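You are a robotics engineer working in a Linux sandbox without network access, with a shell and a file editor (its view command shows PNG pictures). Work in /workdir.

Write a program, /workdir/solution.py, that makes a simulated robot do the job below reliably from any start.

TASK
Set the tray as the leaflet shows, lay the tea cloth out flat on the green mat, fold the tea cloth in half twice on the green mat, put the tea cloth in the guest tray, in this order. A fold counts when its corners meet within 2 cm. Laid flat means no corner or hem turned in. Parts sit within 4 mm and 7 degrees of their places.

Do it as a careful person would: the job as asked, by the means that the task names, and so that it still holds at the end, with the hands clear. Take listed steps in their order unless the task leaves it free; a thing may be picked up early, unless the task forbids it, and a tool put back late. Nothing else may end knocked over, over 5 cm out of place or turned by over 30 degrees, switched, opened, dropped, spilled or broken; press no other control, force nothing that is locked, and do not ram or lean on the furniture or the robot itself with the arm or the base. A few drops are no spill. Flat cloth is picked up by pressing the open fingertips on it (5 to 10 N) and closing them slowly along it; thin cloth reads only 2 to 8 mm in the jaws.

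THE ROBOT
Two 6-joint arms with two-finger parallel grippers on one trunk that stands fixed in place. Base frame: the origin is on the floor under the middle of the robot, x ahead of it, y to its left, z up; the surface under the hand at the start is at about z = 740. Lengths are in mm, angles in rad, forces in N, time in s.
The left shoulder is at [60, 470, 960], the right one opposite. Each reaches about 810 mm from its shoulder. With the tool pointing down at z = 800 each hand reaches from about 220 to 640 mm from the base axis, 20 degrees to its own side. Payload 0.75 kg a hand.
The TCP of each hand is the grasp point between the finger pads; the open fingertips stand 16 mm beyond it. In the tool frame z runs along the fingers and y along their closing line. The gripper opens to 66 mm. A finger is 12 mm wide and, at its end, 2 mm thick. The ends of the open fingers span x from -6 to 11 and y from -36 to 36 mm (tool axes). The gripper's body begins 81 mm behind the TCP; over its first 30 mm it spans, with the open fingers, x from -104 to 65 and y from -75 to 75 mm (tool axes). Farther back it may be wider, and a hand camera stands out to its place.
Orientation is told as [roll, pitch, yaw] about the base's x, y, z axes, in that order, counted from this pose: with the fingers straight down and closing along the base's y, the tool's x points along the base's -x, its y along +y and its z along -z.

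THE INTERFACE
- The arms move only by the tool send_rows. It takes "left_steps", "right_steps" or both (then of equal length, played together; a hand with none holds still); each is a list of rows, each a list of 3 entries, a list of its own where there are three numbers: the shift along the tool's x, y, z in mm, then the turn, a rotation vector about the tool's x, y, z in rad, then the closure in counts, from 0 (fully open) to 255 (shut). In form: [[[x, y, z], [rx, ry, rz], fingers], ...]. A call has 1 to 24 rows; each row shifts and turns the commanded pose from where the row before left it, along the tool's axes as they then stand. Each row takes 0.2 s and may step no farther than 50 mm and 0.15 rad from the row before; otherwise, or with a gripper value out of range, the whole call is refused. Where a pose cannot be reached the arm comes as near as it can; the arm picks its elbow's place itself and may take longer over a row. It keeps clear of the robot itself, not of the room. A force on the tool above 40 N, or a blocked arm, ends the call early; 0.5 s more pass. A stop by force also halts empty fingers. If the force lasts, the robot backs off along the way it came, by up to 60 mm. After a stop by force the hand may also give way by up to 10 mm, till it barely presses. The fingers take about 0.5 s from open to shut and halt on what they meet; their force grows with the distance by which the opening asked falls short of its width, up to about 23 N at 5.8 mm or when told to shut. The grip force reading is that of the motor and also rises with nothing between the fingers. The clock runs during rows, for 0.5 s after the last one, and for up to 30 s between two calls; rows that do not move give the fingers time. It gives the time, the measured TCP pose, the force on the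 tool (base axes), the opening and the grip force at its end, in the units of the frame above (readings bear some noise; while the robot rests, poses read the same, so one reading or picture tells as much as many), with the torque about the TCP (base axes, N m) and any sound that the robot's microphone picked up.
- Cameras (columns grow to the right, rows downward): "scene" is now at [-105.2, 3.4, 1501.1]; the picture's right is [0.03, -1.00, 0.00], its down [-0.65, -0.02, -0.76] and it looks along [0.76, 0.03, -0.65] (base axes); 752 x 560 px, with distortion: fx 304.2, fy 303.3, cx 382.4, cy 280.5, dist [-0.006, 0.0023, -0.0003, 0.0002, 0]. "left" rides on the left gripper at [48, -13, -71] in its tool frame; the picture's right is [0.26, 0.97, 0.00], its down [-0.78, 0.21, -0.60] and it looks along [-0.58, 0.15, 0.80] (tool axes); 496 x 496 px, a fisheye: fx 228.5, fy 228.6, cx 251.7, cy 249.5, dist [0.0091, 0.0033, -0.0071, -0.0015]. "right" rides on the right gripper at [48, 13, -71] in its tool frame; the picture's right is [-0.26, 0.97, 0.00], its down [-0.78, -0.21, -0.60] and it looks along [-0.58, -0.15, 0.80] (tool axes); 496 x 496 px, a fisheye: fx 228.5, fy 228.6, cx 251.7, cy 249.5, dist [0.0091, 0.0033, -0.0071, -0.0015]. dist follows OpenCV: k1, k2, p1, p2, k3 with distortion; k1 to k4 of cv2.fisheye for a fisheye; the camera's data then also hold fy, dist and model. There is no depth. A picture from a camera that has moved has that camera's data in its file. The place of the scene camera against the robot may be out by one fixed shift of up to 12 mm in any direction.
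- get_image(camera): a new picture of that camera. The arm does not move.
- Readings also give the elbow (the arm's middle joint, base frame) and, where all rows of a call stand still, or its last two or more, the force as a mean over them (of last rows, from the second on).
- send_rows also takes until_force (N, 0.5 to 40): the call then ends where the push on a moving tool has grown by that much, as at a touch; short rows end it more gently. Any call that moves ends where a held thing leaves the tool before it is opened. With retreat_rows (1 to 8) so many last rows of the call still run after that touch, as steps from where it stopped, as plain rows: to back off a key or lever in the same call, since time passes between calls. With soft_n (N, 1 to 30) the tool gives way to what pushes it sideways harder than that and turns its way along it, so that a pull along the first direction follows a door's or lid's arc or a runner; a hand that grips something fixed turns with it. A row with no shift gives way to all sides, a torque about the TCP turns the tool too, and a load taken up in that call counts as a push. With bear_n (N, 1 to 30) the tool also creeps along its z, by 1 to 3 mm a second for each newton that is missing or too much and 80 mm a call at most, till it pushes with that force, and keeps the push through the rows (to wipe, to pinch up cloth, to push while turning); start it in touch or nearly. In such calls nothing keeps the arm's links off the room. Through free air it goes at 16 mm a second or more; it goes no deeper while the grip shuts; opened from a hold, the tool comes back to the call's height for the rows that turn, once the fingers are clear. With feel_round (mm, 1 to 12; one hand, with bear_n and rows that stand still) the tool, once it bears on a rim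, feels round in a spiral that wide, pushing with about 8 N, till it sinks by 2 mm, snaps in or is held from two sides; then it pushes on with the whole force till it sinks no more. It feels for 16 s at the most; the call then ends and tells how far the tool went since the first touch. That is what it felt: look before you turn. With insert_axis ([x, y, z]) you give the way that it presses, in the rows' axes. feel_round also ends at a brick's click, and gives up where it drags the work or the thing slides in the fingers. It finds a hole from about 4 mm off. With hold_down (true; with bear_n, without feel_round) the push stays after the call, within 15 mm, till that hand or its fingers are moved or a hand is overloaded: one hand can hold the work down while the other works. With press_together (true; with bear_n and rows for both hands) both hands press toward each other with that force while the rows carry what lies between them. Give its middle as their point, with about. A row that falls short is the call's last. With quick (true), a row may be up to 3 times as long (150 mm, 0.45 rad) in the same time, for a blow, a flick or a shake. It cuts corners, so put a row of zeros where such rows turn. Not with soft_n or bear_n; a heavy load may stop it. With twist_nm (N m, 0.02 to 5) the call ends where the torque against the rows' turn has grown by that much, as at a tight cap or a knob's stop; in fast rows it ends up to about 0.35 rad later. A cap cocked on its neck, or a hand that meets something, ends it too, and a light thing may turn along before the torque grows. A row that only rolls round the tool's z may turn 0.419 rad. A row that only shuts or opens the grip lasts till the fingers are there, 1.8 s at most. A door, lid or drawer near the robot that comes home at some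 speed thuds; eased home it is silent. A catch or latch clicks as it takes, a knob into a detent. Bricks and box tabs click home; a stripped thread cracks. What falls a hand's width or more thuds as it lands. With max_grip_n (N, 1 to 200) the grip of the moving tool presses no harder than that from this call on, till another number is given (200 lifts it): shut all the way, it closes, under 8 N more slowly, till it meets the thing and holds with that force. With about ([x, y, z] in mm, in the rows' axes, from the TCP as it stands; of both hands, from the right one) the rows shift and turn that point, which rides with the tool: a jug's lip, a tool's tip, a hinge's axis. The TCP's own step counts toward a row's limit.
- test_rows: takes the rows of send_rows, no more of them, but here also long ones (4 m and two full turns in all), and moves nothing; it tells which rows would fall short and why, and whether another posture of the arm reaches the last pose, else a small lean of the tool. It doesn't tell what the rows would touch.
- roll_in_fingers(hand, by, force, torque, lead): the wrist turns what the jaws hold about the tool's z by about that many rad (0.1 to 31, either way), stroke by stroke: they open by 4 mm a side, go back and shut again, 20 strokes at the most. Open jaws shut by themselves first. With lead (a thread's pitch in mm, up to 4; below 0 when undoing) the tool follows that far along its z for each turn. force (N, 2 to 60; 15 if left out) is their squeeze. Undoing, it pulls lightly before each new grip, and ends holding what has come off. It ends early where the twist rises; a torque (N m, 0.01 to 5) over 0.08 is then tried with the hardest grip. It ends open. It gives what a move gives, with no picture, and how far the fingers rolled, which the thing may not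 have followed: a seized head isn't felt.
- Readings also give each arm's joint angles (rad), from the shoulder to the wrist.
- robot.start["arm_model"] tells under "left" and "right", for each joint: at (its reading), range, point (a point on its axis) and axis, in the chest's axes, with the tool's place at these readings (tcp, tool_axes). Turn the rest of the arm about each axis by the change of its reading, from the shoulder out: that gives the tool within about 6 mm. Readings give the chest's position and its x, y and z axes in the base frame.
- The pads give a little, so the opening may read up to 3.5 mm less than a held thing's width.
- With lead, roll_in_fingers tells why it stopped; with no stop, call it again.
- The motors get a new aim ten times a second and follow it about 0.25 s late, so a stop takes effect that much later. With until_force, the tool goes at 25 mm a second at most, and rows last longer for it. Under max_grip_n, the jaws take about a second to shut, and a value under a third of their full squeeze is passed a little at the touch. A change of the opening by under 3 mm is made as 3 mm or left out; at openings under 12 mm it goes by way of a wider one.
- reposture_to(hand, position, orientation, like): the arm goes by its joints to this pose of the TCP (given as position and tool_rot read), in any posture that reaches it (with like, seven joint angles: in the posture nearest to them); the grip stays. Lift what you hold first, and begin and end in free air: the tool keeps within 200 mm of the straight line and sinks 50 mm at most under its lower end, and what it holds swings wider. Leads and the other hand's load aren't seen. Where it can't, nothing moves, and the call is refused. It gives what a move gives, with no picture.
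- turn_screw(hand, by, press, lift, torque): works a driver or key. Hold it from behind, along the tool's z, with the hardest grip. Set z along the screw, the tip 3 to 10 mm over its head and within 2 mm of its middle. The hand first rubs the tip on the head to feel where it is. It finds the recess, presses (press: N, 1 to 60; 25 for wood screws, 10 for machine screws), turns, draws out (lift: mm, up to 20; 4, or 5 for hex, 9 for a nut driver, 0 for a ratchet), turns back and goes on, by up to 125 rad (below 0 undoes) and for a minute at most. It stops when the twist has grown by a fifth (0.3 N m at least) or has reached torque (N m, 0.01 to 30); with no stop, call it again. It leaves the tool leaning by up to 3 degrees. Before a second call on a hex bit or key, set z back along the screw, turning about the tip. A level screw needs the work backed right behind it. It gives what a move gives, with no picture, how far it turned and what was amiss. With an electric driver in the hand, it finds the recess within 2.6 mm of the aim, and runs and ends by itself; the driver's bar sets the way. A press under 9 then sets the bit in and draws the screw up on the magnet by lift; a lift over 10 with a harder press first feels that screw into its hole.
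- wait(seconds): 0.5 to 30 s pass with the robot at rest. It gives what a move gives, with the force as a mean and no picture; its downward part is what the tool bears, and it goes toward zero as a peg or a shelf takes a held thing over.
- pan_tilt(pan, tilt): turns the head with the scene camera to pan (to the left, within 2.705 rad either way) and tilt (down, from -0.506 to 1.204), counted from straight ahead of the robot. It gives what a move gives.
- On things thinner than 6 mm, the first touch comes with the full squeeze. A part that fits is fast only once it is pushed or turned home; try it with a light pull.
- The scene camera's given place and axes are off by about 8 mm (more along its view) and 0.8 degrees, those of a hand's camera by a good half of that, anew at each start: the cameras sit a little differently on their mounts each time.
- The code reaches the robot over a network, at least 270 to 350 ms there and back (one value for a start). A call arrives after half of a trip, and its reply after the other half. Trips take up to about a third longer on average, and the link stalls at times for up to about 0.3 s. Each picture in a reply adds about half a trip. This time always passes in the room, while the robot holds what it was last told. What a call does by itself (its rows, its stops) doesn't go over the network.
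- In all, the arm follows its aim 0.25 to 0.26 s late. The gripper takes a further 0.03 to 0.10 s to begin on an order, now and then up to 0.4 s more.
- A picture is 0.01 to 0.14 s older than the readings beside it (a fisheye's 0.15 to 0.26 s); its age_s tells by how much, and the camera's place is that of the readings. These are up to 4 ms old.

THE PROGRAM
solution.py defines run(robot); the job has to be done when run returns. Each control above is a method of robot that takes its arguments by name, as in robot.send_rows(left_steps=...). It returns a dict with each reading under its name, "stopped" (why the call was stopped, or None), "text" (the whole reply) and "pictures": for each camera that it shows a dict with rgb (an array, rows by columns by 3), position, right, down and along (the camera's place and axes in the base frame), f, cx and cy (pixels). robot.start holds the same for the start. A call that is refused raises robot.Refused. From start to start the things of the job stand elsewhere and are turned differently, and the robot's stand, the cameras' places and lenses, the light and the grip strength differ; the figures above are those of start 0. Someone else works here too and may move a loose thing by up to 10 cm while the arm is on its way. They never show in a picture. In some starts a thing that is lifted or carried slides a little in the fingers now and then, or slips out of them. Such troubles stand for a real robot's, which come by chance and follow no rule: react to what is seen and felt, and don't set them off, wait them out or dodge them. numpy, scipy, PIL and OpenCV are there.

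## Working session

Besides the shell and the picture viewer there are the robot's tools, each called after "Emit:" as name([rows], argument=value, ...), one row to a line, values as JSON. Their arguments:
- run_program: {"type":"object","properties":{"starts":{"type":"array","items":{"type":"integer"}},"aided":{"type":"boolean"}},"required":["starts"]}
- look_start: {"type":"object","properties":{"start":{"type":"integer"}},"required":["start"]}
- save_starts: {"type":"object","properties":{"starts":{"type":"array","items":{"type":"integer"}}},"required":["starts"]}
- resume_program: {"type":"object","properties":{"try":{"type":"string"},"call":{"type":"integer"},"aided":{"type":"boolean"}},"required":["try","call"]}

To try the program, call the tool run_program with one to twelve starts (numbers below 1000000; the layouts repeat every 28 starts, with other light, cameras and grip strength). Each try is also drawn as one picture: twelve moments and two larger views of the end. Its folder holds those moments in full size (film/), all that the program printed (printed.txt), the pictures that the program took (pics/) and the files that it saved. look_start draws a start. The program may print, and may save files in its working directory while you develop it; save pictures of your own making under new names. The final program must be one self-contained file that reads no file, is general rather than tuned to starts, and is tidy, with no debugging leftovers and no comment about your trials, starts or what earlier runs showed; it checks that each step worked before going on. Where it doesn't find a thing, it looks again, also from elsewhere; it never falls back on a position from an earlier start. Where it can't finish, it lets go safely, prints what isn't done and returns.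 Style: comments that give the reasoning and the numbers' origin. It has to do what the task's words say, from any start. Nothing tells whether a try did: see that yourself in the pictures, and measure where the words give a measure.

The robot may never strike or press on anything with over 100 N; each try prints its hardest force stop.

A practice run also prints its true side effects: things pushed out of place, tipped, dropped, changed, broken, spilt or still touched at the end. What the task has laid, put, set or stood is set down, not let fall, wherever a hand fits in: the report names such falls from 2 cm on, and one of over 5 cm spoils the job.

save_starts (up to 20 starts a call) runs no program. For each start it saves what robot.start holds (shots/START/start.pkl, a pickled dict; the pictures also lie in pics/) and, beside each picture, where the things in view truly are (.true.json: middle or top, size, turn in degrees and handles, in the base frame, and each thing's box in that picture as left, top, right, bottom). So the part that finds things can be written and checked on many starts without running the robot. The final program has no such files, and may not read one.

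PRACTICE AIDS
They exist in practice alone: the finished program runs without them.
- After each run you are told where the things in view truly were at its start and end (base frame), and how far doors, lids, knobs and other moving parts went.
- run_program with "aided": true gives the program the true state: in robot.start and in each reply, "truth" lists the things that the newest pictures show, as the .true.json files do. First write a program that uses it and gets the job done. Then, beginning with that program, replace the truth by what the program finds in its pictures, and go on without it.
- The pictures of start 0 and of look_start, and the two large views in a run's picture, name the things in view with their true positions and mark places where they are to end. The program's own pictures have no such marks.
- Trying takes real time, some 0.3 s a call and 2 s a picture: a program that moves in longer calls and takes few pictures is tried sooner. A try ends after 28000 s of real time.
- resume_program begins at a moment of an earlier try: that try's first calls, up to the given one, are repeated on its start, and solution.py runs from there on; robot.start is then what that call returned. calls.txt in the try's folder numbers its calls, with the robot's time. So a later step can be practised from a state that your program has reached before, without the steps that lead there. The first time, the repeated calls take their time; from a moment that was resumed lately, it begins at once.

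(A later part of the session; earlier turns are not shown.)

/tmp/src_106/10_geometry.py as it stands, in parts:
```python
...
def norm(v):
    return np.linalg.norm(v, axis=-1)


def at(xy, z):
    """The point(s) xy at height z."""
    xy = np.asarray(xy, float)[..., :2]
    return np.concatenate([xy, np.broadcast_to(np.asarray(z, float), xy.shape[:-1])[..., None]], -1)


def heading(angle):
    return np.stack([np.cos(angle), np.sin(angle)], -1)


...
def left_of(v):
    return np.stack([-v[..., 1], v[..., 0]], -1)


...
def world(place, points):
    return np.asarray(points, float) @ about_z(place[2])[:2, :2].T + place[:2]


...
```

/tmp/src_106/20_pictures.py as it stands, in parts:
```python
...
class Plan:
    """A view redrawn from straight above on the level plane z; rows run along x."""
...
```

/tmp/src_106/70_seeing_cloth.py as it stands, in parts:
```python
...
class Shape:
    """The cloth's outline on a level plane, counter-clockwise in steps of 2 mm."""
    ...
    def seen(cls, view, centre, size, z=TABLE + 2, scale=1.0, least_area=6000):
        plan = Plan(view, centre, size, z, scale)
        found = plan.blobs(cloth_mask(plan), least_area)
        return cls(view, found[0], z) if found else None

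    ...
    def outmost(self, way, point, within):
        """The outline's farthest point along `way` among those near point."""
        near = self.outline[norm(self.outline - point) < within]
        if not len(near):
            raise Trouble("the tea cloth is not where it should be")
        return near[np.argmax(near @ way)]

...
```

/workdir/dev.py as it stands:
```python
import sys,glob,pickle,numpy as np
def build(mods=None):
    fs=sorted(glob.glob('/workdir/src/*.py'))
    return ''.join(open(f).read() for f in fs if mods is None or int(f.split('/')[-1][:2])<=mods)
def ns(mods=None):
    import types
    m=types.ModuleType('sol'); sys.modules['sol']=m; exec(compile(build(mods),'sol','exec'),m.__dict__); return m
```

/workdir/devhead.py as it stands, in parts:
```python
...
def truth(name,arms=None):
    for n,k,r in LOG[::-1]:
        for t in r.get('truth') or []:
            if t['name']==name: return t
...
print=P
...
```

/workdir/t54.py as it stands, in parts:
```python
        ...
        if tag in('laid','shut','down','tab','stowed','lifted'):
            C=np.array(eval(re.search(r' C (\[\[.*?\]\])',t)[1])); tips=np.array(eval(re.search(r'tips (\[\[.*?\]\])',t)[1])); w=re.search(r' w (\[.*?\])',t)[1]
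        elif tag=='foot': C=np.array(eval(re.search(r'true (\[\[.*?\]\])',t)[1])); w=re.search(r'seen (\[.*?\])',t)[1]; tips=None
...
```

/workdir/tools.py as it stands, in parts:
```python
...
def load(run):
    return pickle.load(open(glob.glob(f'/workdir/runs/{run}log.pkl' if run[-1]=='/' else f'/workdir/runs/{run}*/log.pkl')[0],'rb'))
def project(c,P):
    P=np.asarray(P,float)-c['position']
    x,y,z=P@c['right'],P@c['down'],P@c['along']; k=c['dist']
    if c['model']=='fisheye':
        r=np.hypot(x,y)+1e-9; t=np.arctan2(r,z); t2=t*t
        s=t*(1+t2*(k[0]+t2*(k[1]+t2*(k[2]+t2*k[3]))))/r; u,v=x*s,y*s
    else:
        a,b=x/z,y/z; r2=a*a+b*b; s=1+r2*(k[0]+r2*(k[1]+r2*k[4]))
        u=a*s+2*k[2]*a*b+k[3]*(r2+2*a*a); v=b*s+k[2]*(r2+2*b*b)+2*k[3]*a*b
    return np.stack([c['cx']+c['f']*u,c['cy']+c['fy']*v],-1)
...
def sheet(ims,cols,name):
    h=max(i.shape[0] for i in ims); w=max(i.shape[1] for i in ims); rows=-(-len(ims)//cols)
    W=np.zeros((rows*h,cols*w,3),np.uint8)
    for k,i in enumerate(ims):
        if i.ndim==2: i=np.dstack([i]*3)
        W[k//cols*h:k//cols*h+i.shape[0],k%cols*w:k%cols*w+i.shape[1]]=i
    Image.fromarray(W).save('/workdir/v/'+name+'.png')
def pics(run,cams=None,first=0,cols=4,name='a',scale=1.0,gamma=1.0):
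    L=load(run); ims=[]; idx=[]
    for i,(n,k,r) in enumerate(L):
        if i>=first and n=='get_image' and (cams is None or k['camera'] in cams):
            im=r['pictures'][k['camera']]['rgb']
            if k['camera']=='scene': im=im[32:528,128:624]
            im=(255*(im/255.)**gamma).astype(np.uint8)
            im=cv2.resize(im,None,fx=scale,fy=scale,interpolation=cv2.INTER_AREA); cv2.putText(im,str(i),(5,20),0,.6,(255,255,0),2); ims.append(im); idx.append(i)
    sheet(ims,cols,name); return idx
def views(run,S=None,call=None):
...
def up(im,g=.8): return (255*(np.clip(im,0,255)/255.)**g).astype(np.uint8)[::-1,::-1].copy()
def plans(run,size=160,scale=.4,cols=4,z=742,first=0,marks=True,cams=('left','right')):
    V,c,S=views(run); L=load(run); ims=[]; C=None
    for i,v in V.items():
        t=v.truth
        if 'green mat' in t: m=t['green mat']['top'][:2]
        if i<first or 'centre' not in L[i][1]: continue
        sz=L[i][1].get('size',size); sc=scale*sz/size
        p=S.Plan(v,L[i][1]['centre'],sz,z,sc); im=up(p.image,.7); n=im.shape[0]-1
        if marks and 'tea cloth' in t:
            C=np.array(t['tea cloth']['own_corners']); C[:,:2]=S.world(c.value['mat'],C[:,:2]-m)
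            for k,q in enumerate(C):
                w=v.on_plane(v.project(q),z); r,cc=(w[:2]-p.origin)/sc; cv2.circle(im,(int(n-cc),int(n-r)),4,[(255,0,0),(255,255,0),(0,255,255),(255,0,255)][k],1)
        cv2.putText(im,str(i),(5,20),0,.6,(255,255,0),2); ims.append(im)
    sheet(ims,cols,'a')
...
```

View /workdir/v/a.png

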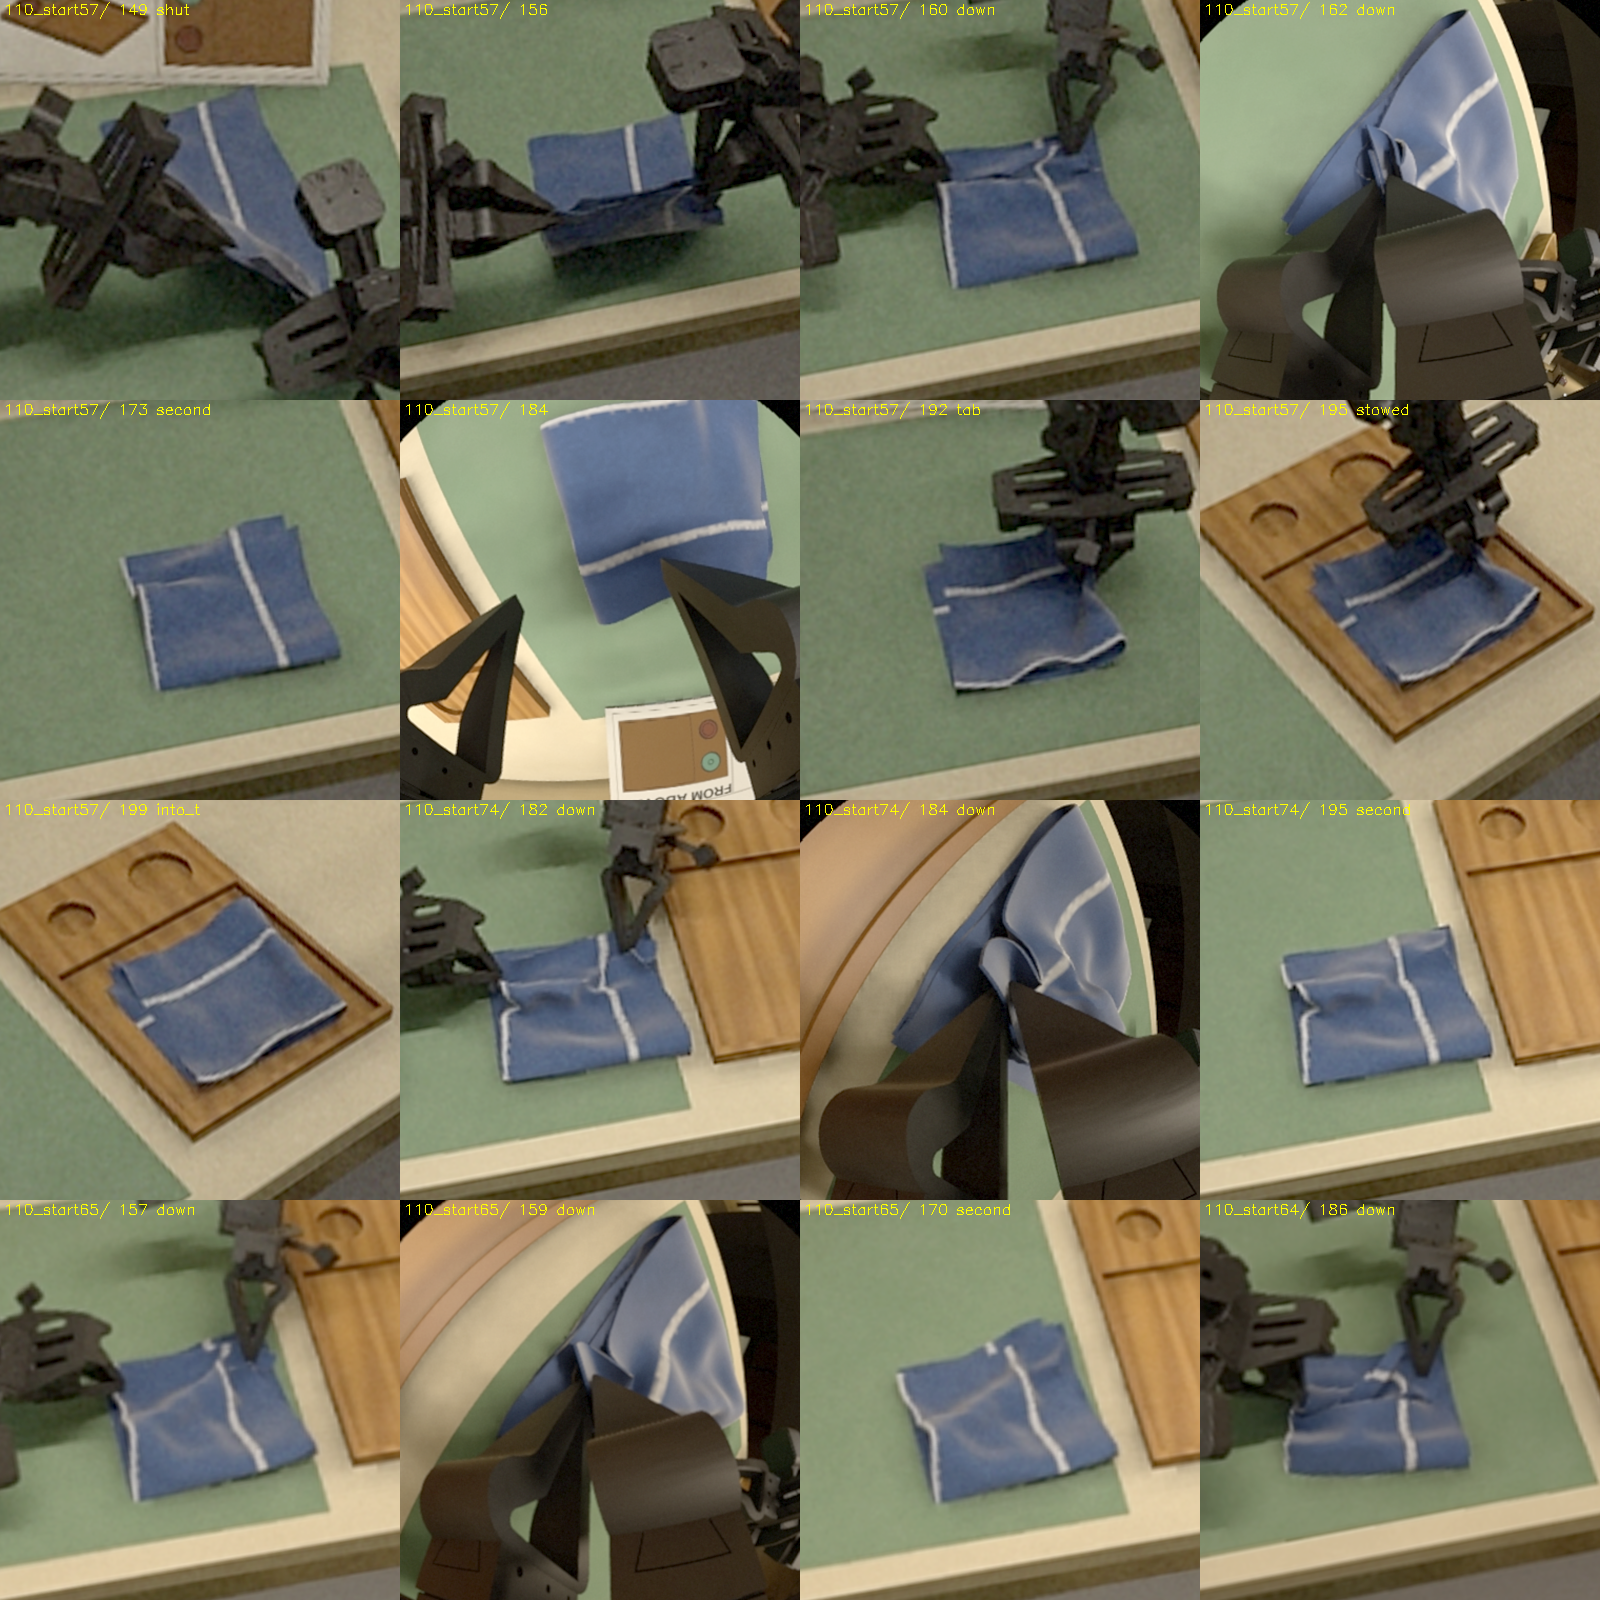

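```bash
cd /workdir && cat > t55.py <<'E'
from tools import *
import dev,sys
S=dev.ns(); np.set_printoptions(precision=0,suppress=True,linewidth=250)
ims=[]
for s in (57,64,65,72,74,82,58,60,70,73,77,78):
    run=f'110_start{s}/'; V,c,_=views(run,S); L=load(run)
    tags={L[i][1].get('survey'):i for i in V if L[i][1]['camera']=='scene' and L[i][1].get('survey') in('foot','down','second')}
    def true(i):
        t=V[i].truth; m=np.array(t['green mat']['top'][:2]); C=np.array(t['tea cloth']['own_corners']); return S.at(S.world(c.value['mat'],C[:,:2]-m),C[:,2])
    F=true(tags['foot']+1); low=np.argsort(F[:,2])[:2]; upp=np.argsort(F[:,2])[2:]
    sh=S.Shape.seen(V[tags['foot']],[450,-100],320.,least_area=3000); out=S.heading(-np.pi/2); al=S.left_of(out)
    cr,he=(sh.outmost(k*out+al,np.array([455,F[low,1].mean()+75])+k*75*out,80) for k in(-1,1))
    row=[]
    for tag in('down','second'):
        sh=S.Shape.seen(V[tags[tag]],he+[-75,75],330.,least_area=3000); o=sh.outline-he
        xs=[o[(abs(o[:,1]-y)<4)][:,0].min() for y in (25,50,75,100,125)]
        ym=[o[(abs(o[:,0]-x)<4)][:,1].min() for x in (-115,-60)]
        row+=[np.array(xs),np.array(ym)]
        p=S.Plan(V[tags[tag]],he+[-75,75],260.,742,.65); im=up(p.image*1.0); cv2.putText(im,f'{s} {tag}',(3,14),0,.5,(255,255,0),1); ims.append(im)
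    C=true(tags['second']); o=upp[np.argsort(C[upp,2])]
    print(s,'seen-true foot',he-F[low,:2].mean(0),'foot end',cr-he,'crease',*row,'upper-seen',C[o[0],:2]-he,C[o[1],:2]-he,C[o,2]-740,'low',C[low,:2].mean(0)-he)
sheet(ims[:12],4,'a')
E
python3 t55.py
```

```text
57 seen-true foot [4. 1.] foot end [  0. 143.] crease [-136. -136. -138. -139. -140.] [-6.  2.] [-136. -135. -136. -139. -139.] [-9. -2.] upper-seen [13. 18.] [4. 7.] [ 1. 20.] low [-3. -6.]
64 seen-true foot [ 7. -3.] foot end [-14. 144.] crease [-128. -123. -121. -119. -114.] [3. 4.] [-134. -129. -126. -120. -114.] [ 2. -6.] upper-seen [14. 22.] [-16.  36.] [ 5. 42.] low [-18. -11.]
65 seen-true foot [ 5. -2.] foot end [-14. 146.] crease [-141. -143. -147. -149. -151.] [-13.  -1.] [-142. -144. -146. -149. -150.] [-15.  -3.] upper-seen [ 1. 21.] [-10.  13.] [21. 26.] low [0. 2.]
72 seen-true foot [6. 5.] foot end [ -5. 139.] crease [-137. -144. -147. -149. -151.] [-20.  -8.] [-138. -145. -148. -151. -152.] [-20.  -8.] upper-seen [ 6. 20.] [ 7. 18.] [2. 3.] low [-0. -3.]
74 seen-true foot [5. 2.] foot end [ -1. 142.] crease [-135. -135. -136. -134. -133.] [-11.   0.] [-136. -135. -136. -137. -136.] [-11.  -1.] upper-seen [-23.  12.] [-9.  6.] [7. 8.] low [-4. -1.]
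82 seen-true foot [ 2. -3.] foot end [ -9. 146.] crease [-135. -137. -140. -142. -141.] [-12.   1.] [-138. -139. -140. -142. -142.] [-10.   1.] upper-seen [11. 21.] [-4. 11.] [ 1. 18.] low [-3.  1.]Traceback (most recent call last):
  File "/workdir/t55.py", line 10, in <module>
    F=true(tags['foot']+1); low=np.argsort(F[:,2])[:2]; upp=np.argsort(F[:,2])[2:]
  File "/workdir/t55.py", line 9, in true
    t=V[i].truth; m=np.array(t['green mat']['top'][:2]); C=np.array(t['tea cloth']['own_corners']); return S.at(S.world(c.value['mat'],C[:,:2]-m),C[:,2])
                             ~^^^^^^^^^^^^^
KeyError: 'green mat'
```

View /workdir/v/a.png

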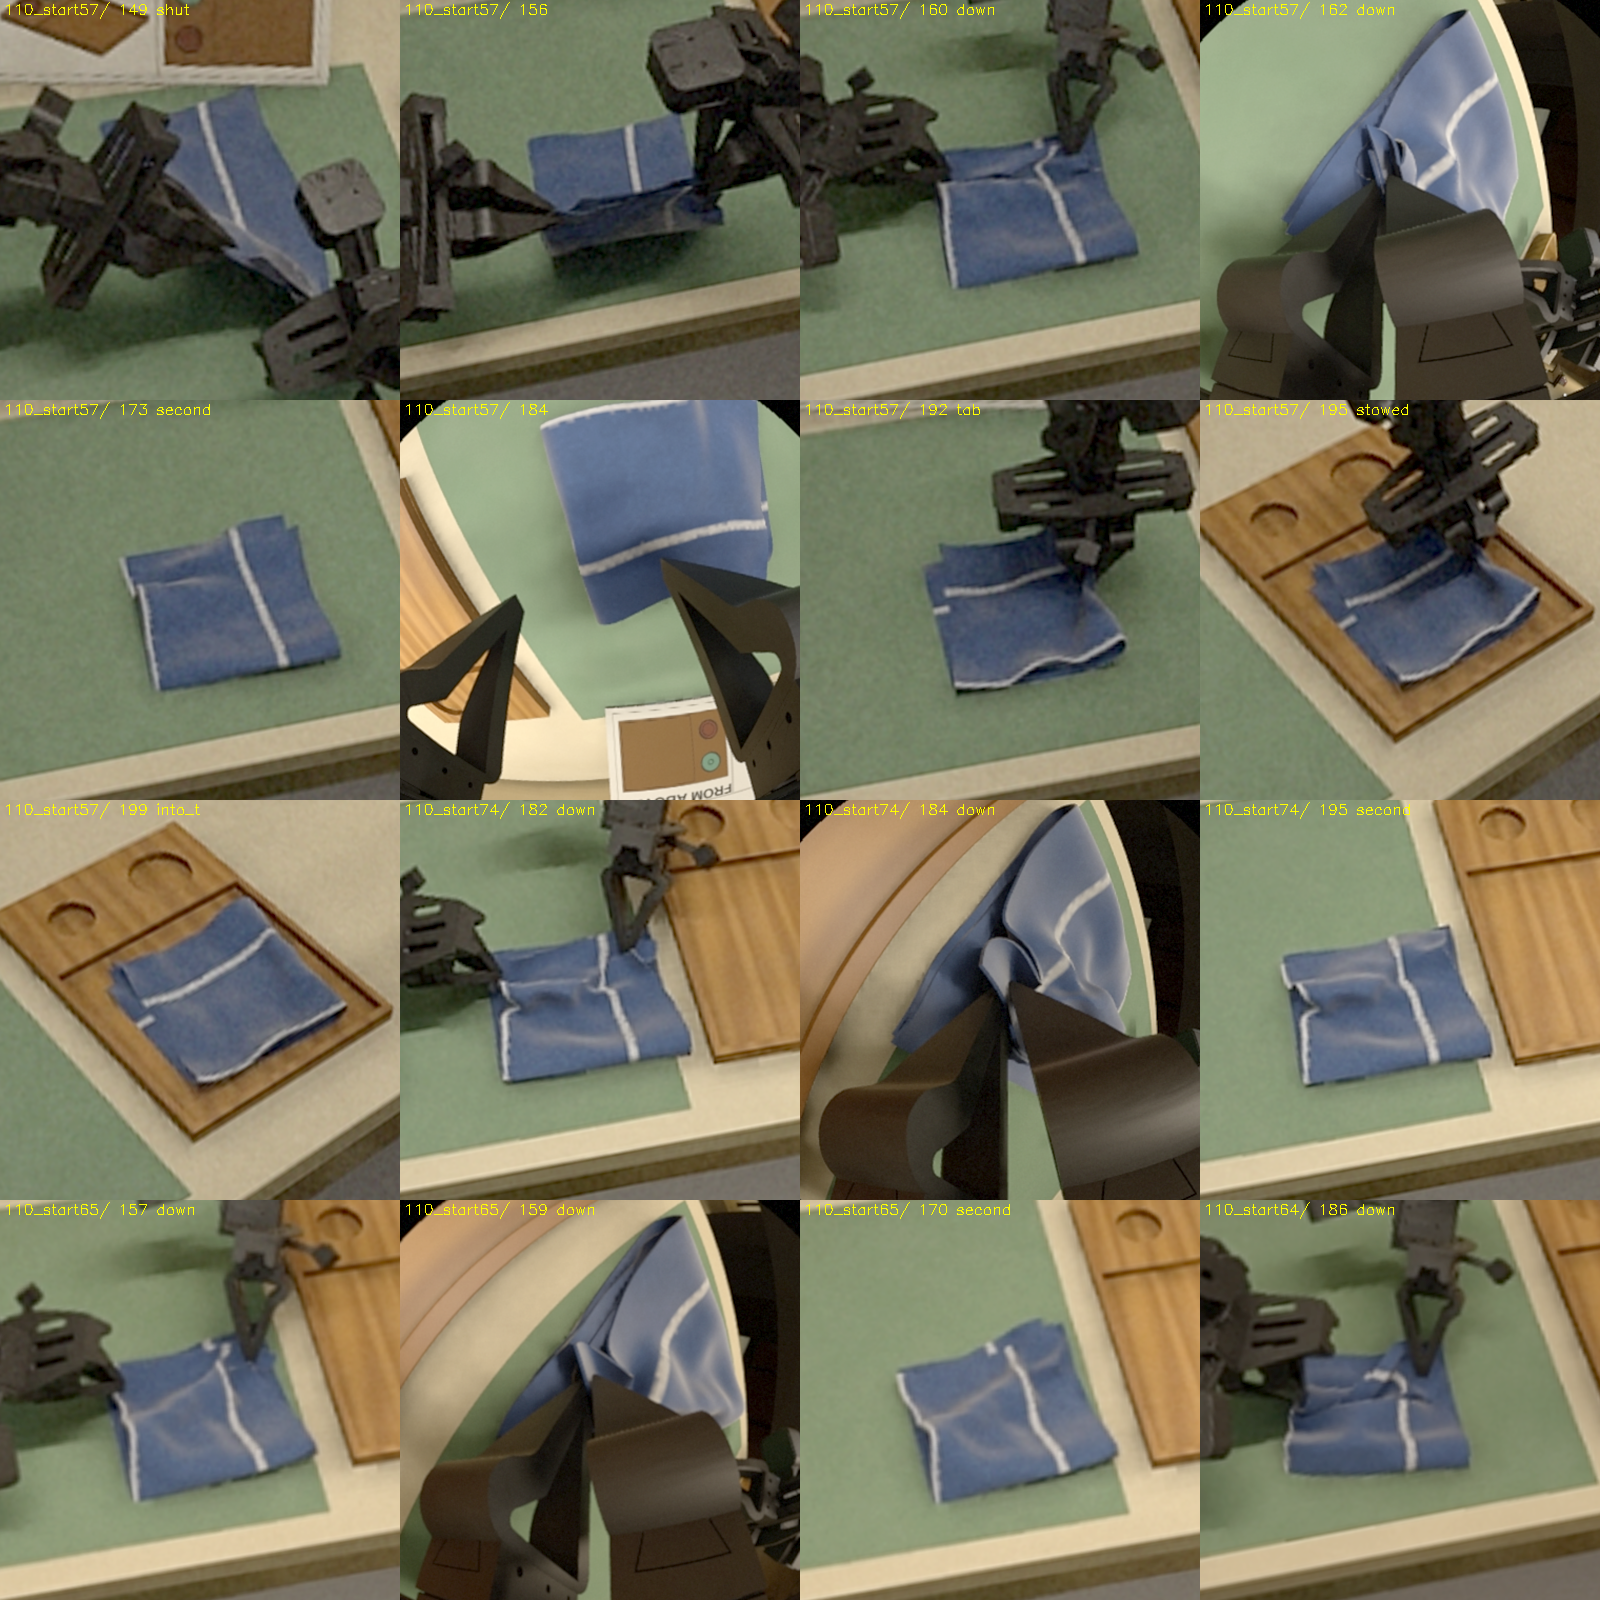

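```bash
cd /workdir && sed -i "s/m=np.array(t\['green mat'\]\['top'\]\[:2\])/m=np.array(next(w.truth['green mat'] for w in V.values() if 'green mat' in w.truth)['top'][:2])/" t55.py && python3 t55.py
```

```text
57 seen-true foot [4. 1.] foot end [  0. 143.] crease [-136. -136. -138. -139. -140.] [-6.  2.] [-136. -135. -136. -139. -139.] [-9. -2.] upper-seen [13. 18.] [4. 7.] [ 1. 20.] low [-3. -6.]
64 seen-true foot [ 7. -3.] foot end [-14. 144.] crease [-128. -123. -121. -119. -114.] [3. 4.] [-134. -129. -126. -120. -114.] [ 2. -6.] upper-seen [14. 22.] [-16.  36.] [ 5. 42.] low [-18. -11.]
65 seen-true foot [ 5. -2.] foot end [-14. 146.] crease [-141. -143. -147. -149. -151.] [-13.  -1.] [-142. -144. -146. -149. -150.] [-15.  -3.] upper-seen [ 1. 21.] [-10.  13.] [21. 26.] low [0. 2.]
72 seen-true foot [6. 5.] foot end [ -5. 139.] crease [-137. -144. -147. -149. -151.] [-20.  -8.] [-138. -145. -148. -151. -152.] [-20.  -8.] upper-seen [ 6. 20.] [ 7. 18.] [2. 3.] low [-0. -3.]
74 seen-true foot [5. 2.] foot end [ -1. 142.] crease [-135. -135. -136. -134. -133.] [-11.   0.] [-136. -135. -136. -137. -136.] [-11.  -1.] upper-seen [-23.  12.] [-9.  6.] [7. 8.] low [-4. -1.]
82 seen-true foot [ 2. -3.] foot end [ -9. 146.] crease [-135. -137. -140. -142. -141.] [-12.   1.] [-138. -139. -140. -142. -142.] [-10.   1.] upper-seen [11. 21.] [-4. 11.] [ 1. 18.] low [-3.  1.]
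58 seen-true foot [-1. -4.] foot end [ 17. 144.] crease [-121. -122. -124. -122. -119.] [7. 7.] [-124. -126. -127. -125. -121.] [6. 6.] upper-seen [15. 16.] [ 1. 15.] [ 2. 10.] low [-6.  4.]
60 seen-true foot [-3. -4.] foot end [ 23. 142.] crease [-139. -139. -136. -133. -129.] [4. 6.] [-139. -137. -134. -130. -127.] [3. 5.] upper-seen [-12.  -1.] [-26.   7.] [16. 35.] low [1. 1.]
70 seen-true foot [-12. -14.] foot end [ 16. 155.] crease [-131. -132. -131. -130. -127.] [-2. -1.] [-133. -130. -132. -131. -129.] [-2. -1.] upper-seen [ 4. 20.] [-24.  21.] [ 4. 36.] low [ 9. 11.]
73 seen-true foot [7. 7.] foot end [ 19. 131.] crease [-148. -146. -142. -136. -132.] [ 6. -1.] [-151. -148. -143. -137. -132.] [ 6. -3.] upper-seen [9. 6.] [-19.   2.] [13. 15.] low [-17.  -9.]
77 seen-true foot [7. 5.] foot end [ 19. 133.] crease [-142. -142. -141. -137. -134.] [-0. -0.] [-145. -145. -142. -137. -135.] [-1. -1.] upper-seen [3. 5.] [-23.   3.] [ 8. 15.] low [-11.  -7.]
78 seen-true foot [-2. -3.] foot end [ 28. 142.] crease [-134. -135. -135. -132. -129.] [7. 8.] [-135. -136. -135. -131. -128.] [7. 7.] upper-seen [-8.  4.] [-24.  11.] [27. 28.] low [-0.  4.]
```

View /workdir/v/a.png

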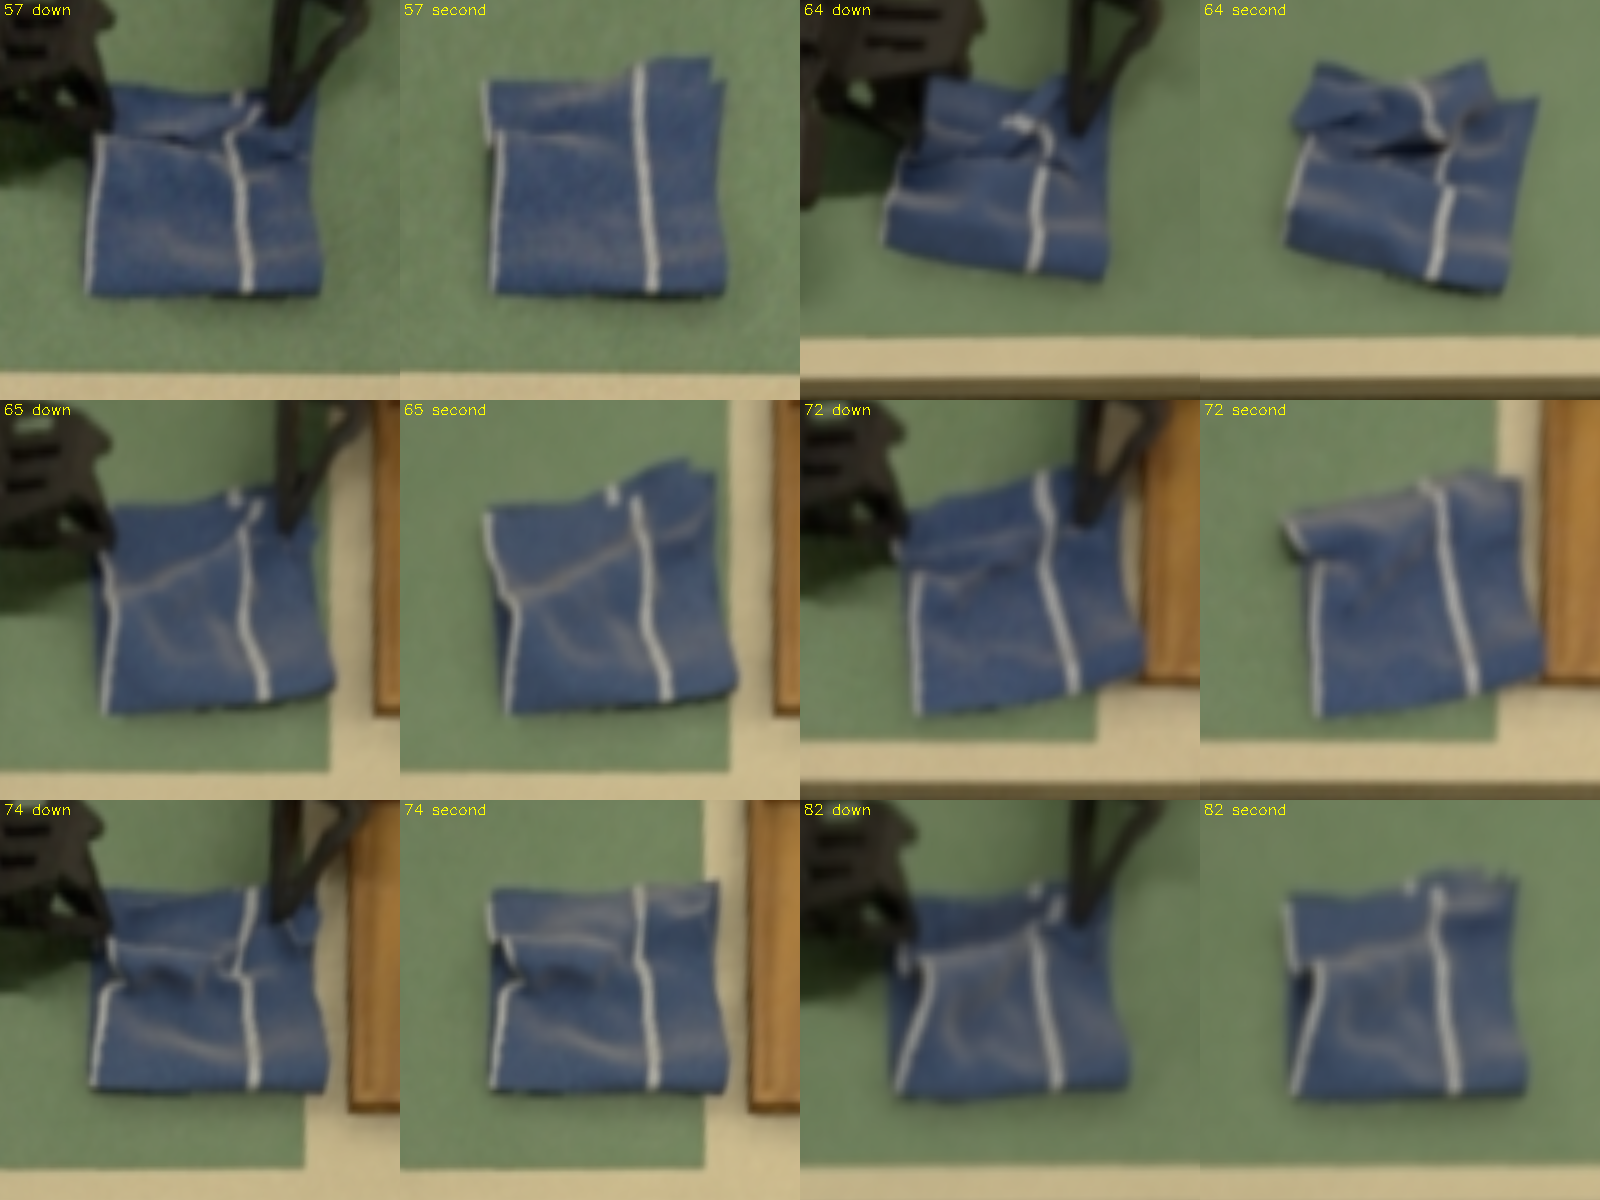

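```bash
cd /workdir && cat > t56.py <<'E'
from tools import *
import dev,sys,re
S=dev.ns(); np.set_printoptions(precision=0,suppress=True,linewidth=250)
ims=[]
for s in (57,64,65,72,74,82,58,60,70,73,77,78):
    run=f'110_start{s}/'; V,c,_=views(run,S); L=load(run)
    r=[i for i in V if L[i][1].get('survey')=='raised'][0]; i=min(k for k in V if k>r); v=V[i]
    m=np.array(next(w.truth['green mat'] for w in V.values() if 'green mat' in w.truth)['top'][:2])
    def true(i):
        C=np.array(V[i].truth['tea cloth']['own_corners']); C=S.at(S.world(c.value['mat'],C[:,:2]-m),C[:,2]); return C[np.argsort(C[:,0])[:2]]
    lines=[l for l in open('runs/'+run+'out.txt') if re.match(r'\[\d+\] (raised|under|shut)',l)]
    tips=[np.array(eval(re.search(r'tips (\[\[.*?\]\])',l)[1])) for l in lines]
    C=true(i); near=S.Shape.seen(v,C.mean(0),160.,744,.5,500); tip=near.outmost(S.heading(-np.pi/2-1),C.mean(0)[:2],50)
    print(s,len(lines),'cam',v.position if hasattr(v,'position') else v.__dict__.keys(),'left',tips[1][0],'C',*C,'dist',S.norm(C-tips[1][0]),'seen',tip,'grip',tips[1][1],'under',*true(min(k for k in V if k>i)))
    cc=L[i][2]['pictures']['right']; im=cv2.resize(cc['rgb'][20:420,50:450],(400,400)); im=(255*(im/255.)**.7).astype(np.uint8).copy(); cv2.putText(im,str(s),(3,14),0,.5,(255,255,0),1); ims.append(im)
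sheet(ims,4,'a')
E
python3 t56.py
```

```text
57 3 cam [ 218. -172.  848.] left [372 -94 851] C [ 338. -169.  742.] [ 341. -164.  750.] dist [137. 127.] seen [ 336. -167.] grip [ 358 -154  760] under [ 339. -166.  741.] [ 344. -159.  749.]
64 3 cam [ 218. -174.  842.] left [370 -96 854] C [ 325. -175.  764.] [ 334. -175.  759.] dist [128. 129.] seen [ 353. -174.] grip [ 372 -161  758] under [ 325. -176.  766.] [ 334. -176.  761.]
65 3 cam [ 217. -160.  854.] left [371 -85 853] C [ 332. -155.  741.] [ 340. -155.  753.] dist [138. 126.] seen [ 331. -156.] grip [ 352 -145  758] under [ 333. -153.  741.] [ 341. -152.  752.]
72 3 cam [ 218. -166.  844.] left [370 -86 853] C [ 328. -168.  758.] [ 337. -167.  756.] dist [133. 131.] seen [ 346. -168.] grip [ 367 -156  760] under [ 328. -168.  759.] [ 337. -167.  758.]
74 3 cam [ 220. -170.  834.] left [370 -82 851] C [ 338. -164.  746.] [ 342. -161.  749.] dist [137. 132.] seen [ 339. -164.] grip [ 360 -150  759] under [ 338. -162.  747.] [ 343. -160.  749.]
82 3 cam [ 222. -177.  843.] left [370 -94 851] C [ 339. -168.  741.] [ 341. -170.  750.] dist [136. 130.] seen [ 338. -168.] grip [ 359 -156  762] under [ 340. -166.  741.] [ 341. -169.  751.]
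58 3 cam [ 218. -128.  849.] left [353 -52 847] C [ 308. -140.  754.] [ 315. -130.  744.] dist [136. 134.] seen [ 319. -140.] grip [ 341 -126  758] under [ 308. -140.  755.] [ 315. -130.  745.]
60 3 cam [ 207. -178.  844.] left [371 -94 851] C [ 320. -160.  746.] [ 329. -160.  741.] dist [134. 135.] seen [ 324. -160.] grip [ 349 -147  760] under [ 321. -157.  745.] [ 330. -157.  741.]
70 3 cam [ 223. -178.  843.] left [367 -94 849] C [ 331. -186.  758.] [ 340. -170.  741.] dist [134. 135.] seen [ 348. -187.] grip [ 368 -172  757] under [ 330. -180.  756.] [ 342. -165.  746.]
73 3 cam [ 215. -180.  845.] left [370 -93 851] C [ 321. -172.  753.] [ 328. -158.  741.] dist [135. 134.] seen [ 333. -173.] grip [ 356 -161  759] under [ 322. -174.  756.] [ 331. -155.  741.]
77 3 cam [ 225. -176.  842.] left [370 -95 853] C [ 319. -163.  750.] [ 329. -155.  741.] dist [134. 134.] seen [ 327. -161.] grip [ 349 -150  759] under [ 320. -156.  749.] [ 329. -151.  741.]
78 3 cam [ 220. -168.  846.] left [370 -81 852] C [ 321. -146.  747.] [ 331. -142.  741.] dist [133. 133.] seen [ 324. -146.] grip [ 348 -135  761] under [ 321. -142.  747.] [ 332. -139.  741.]
```

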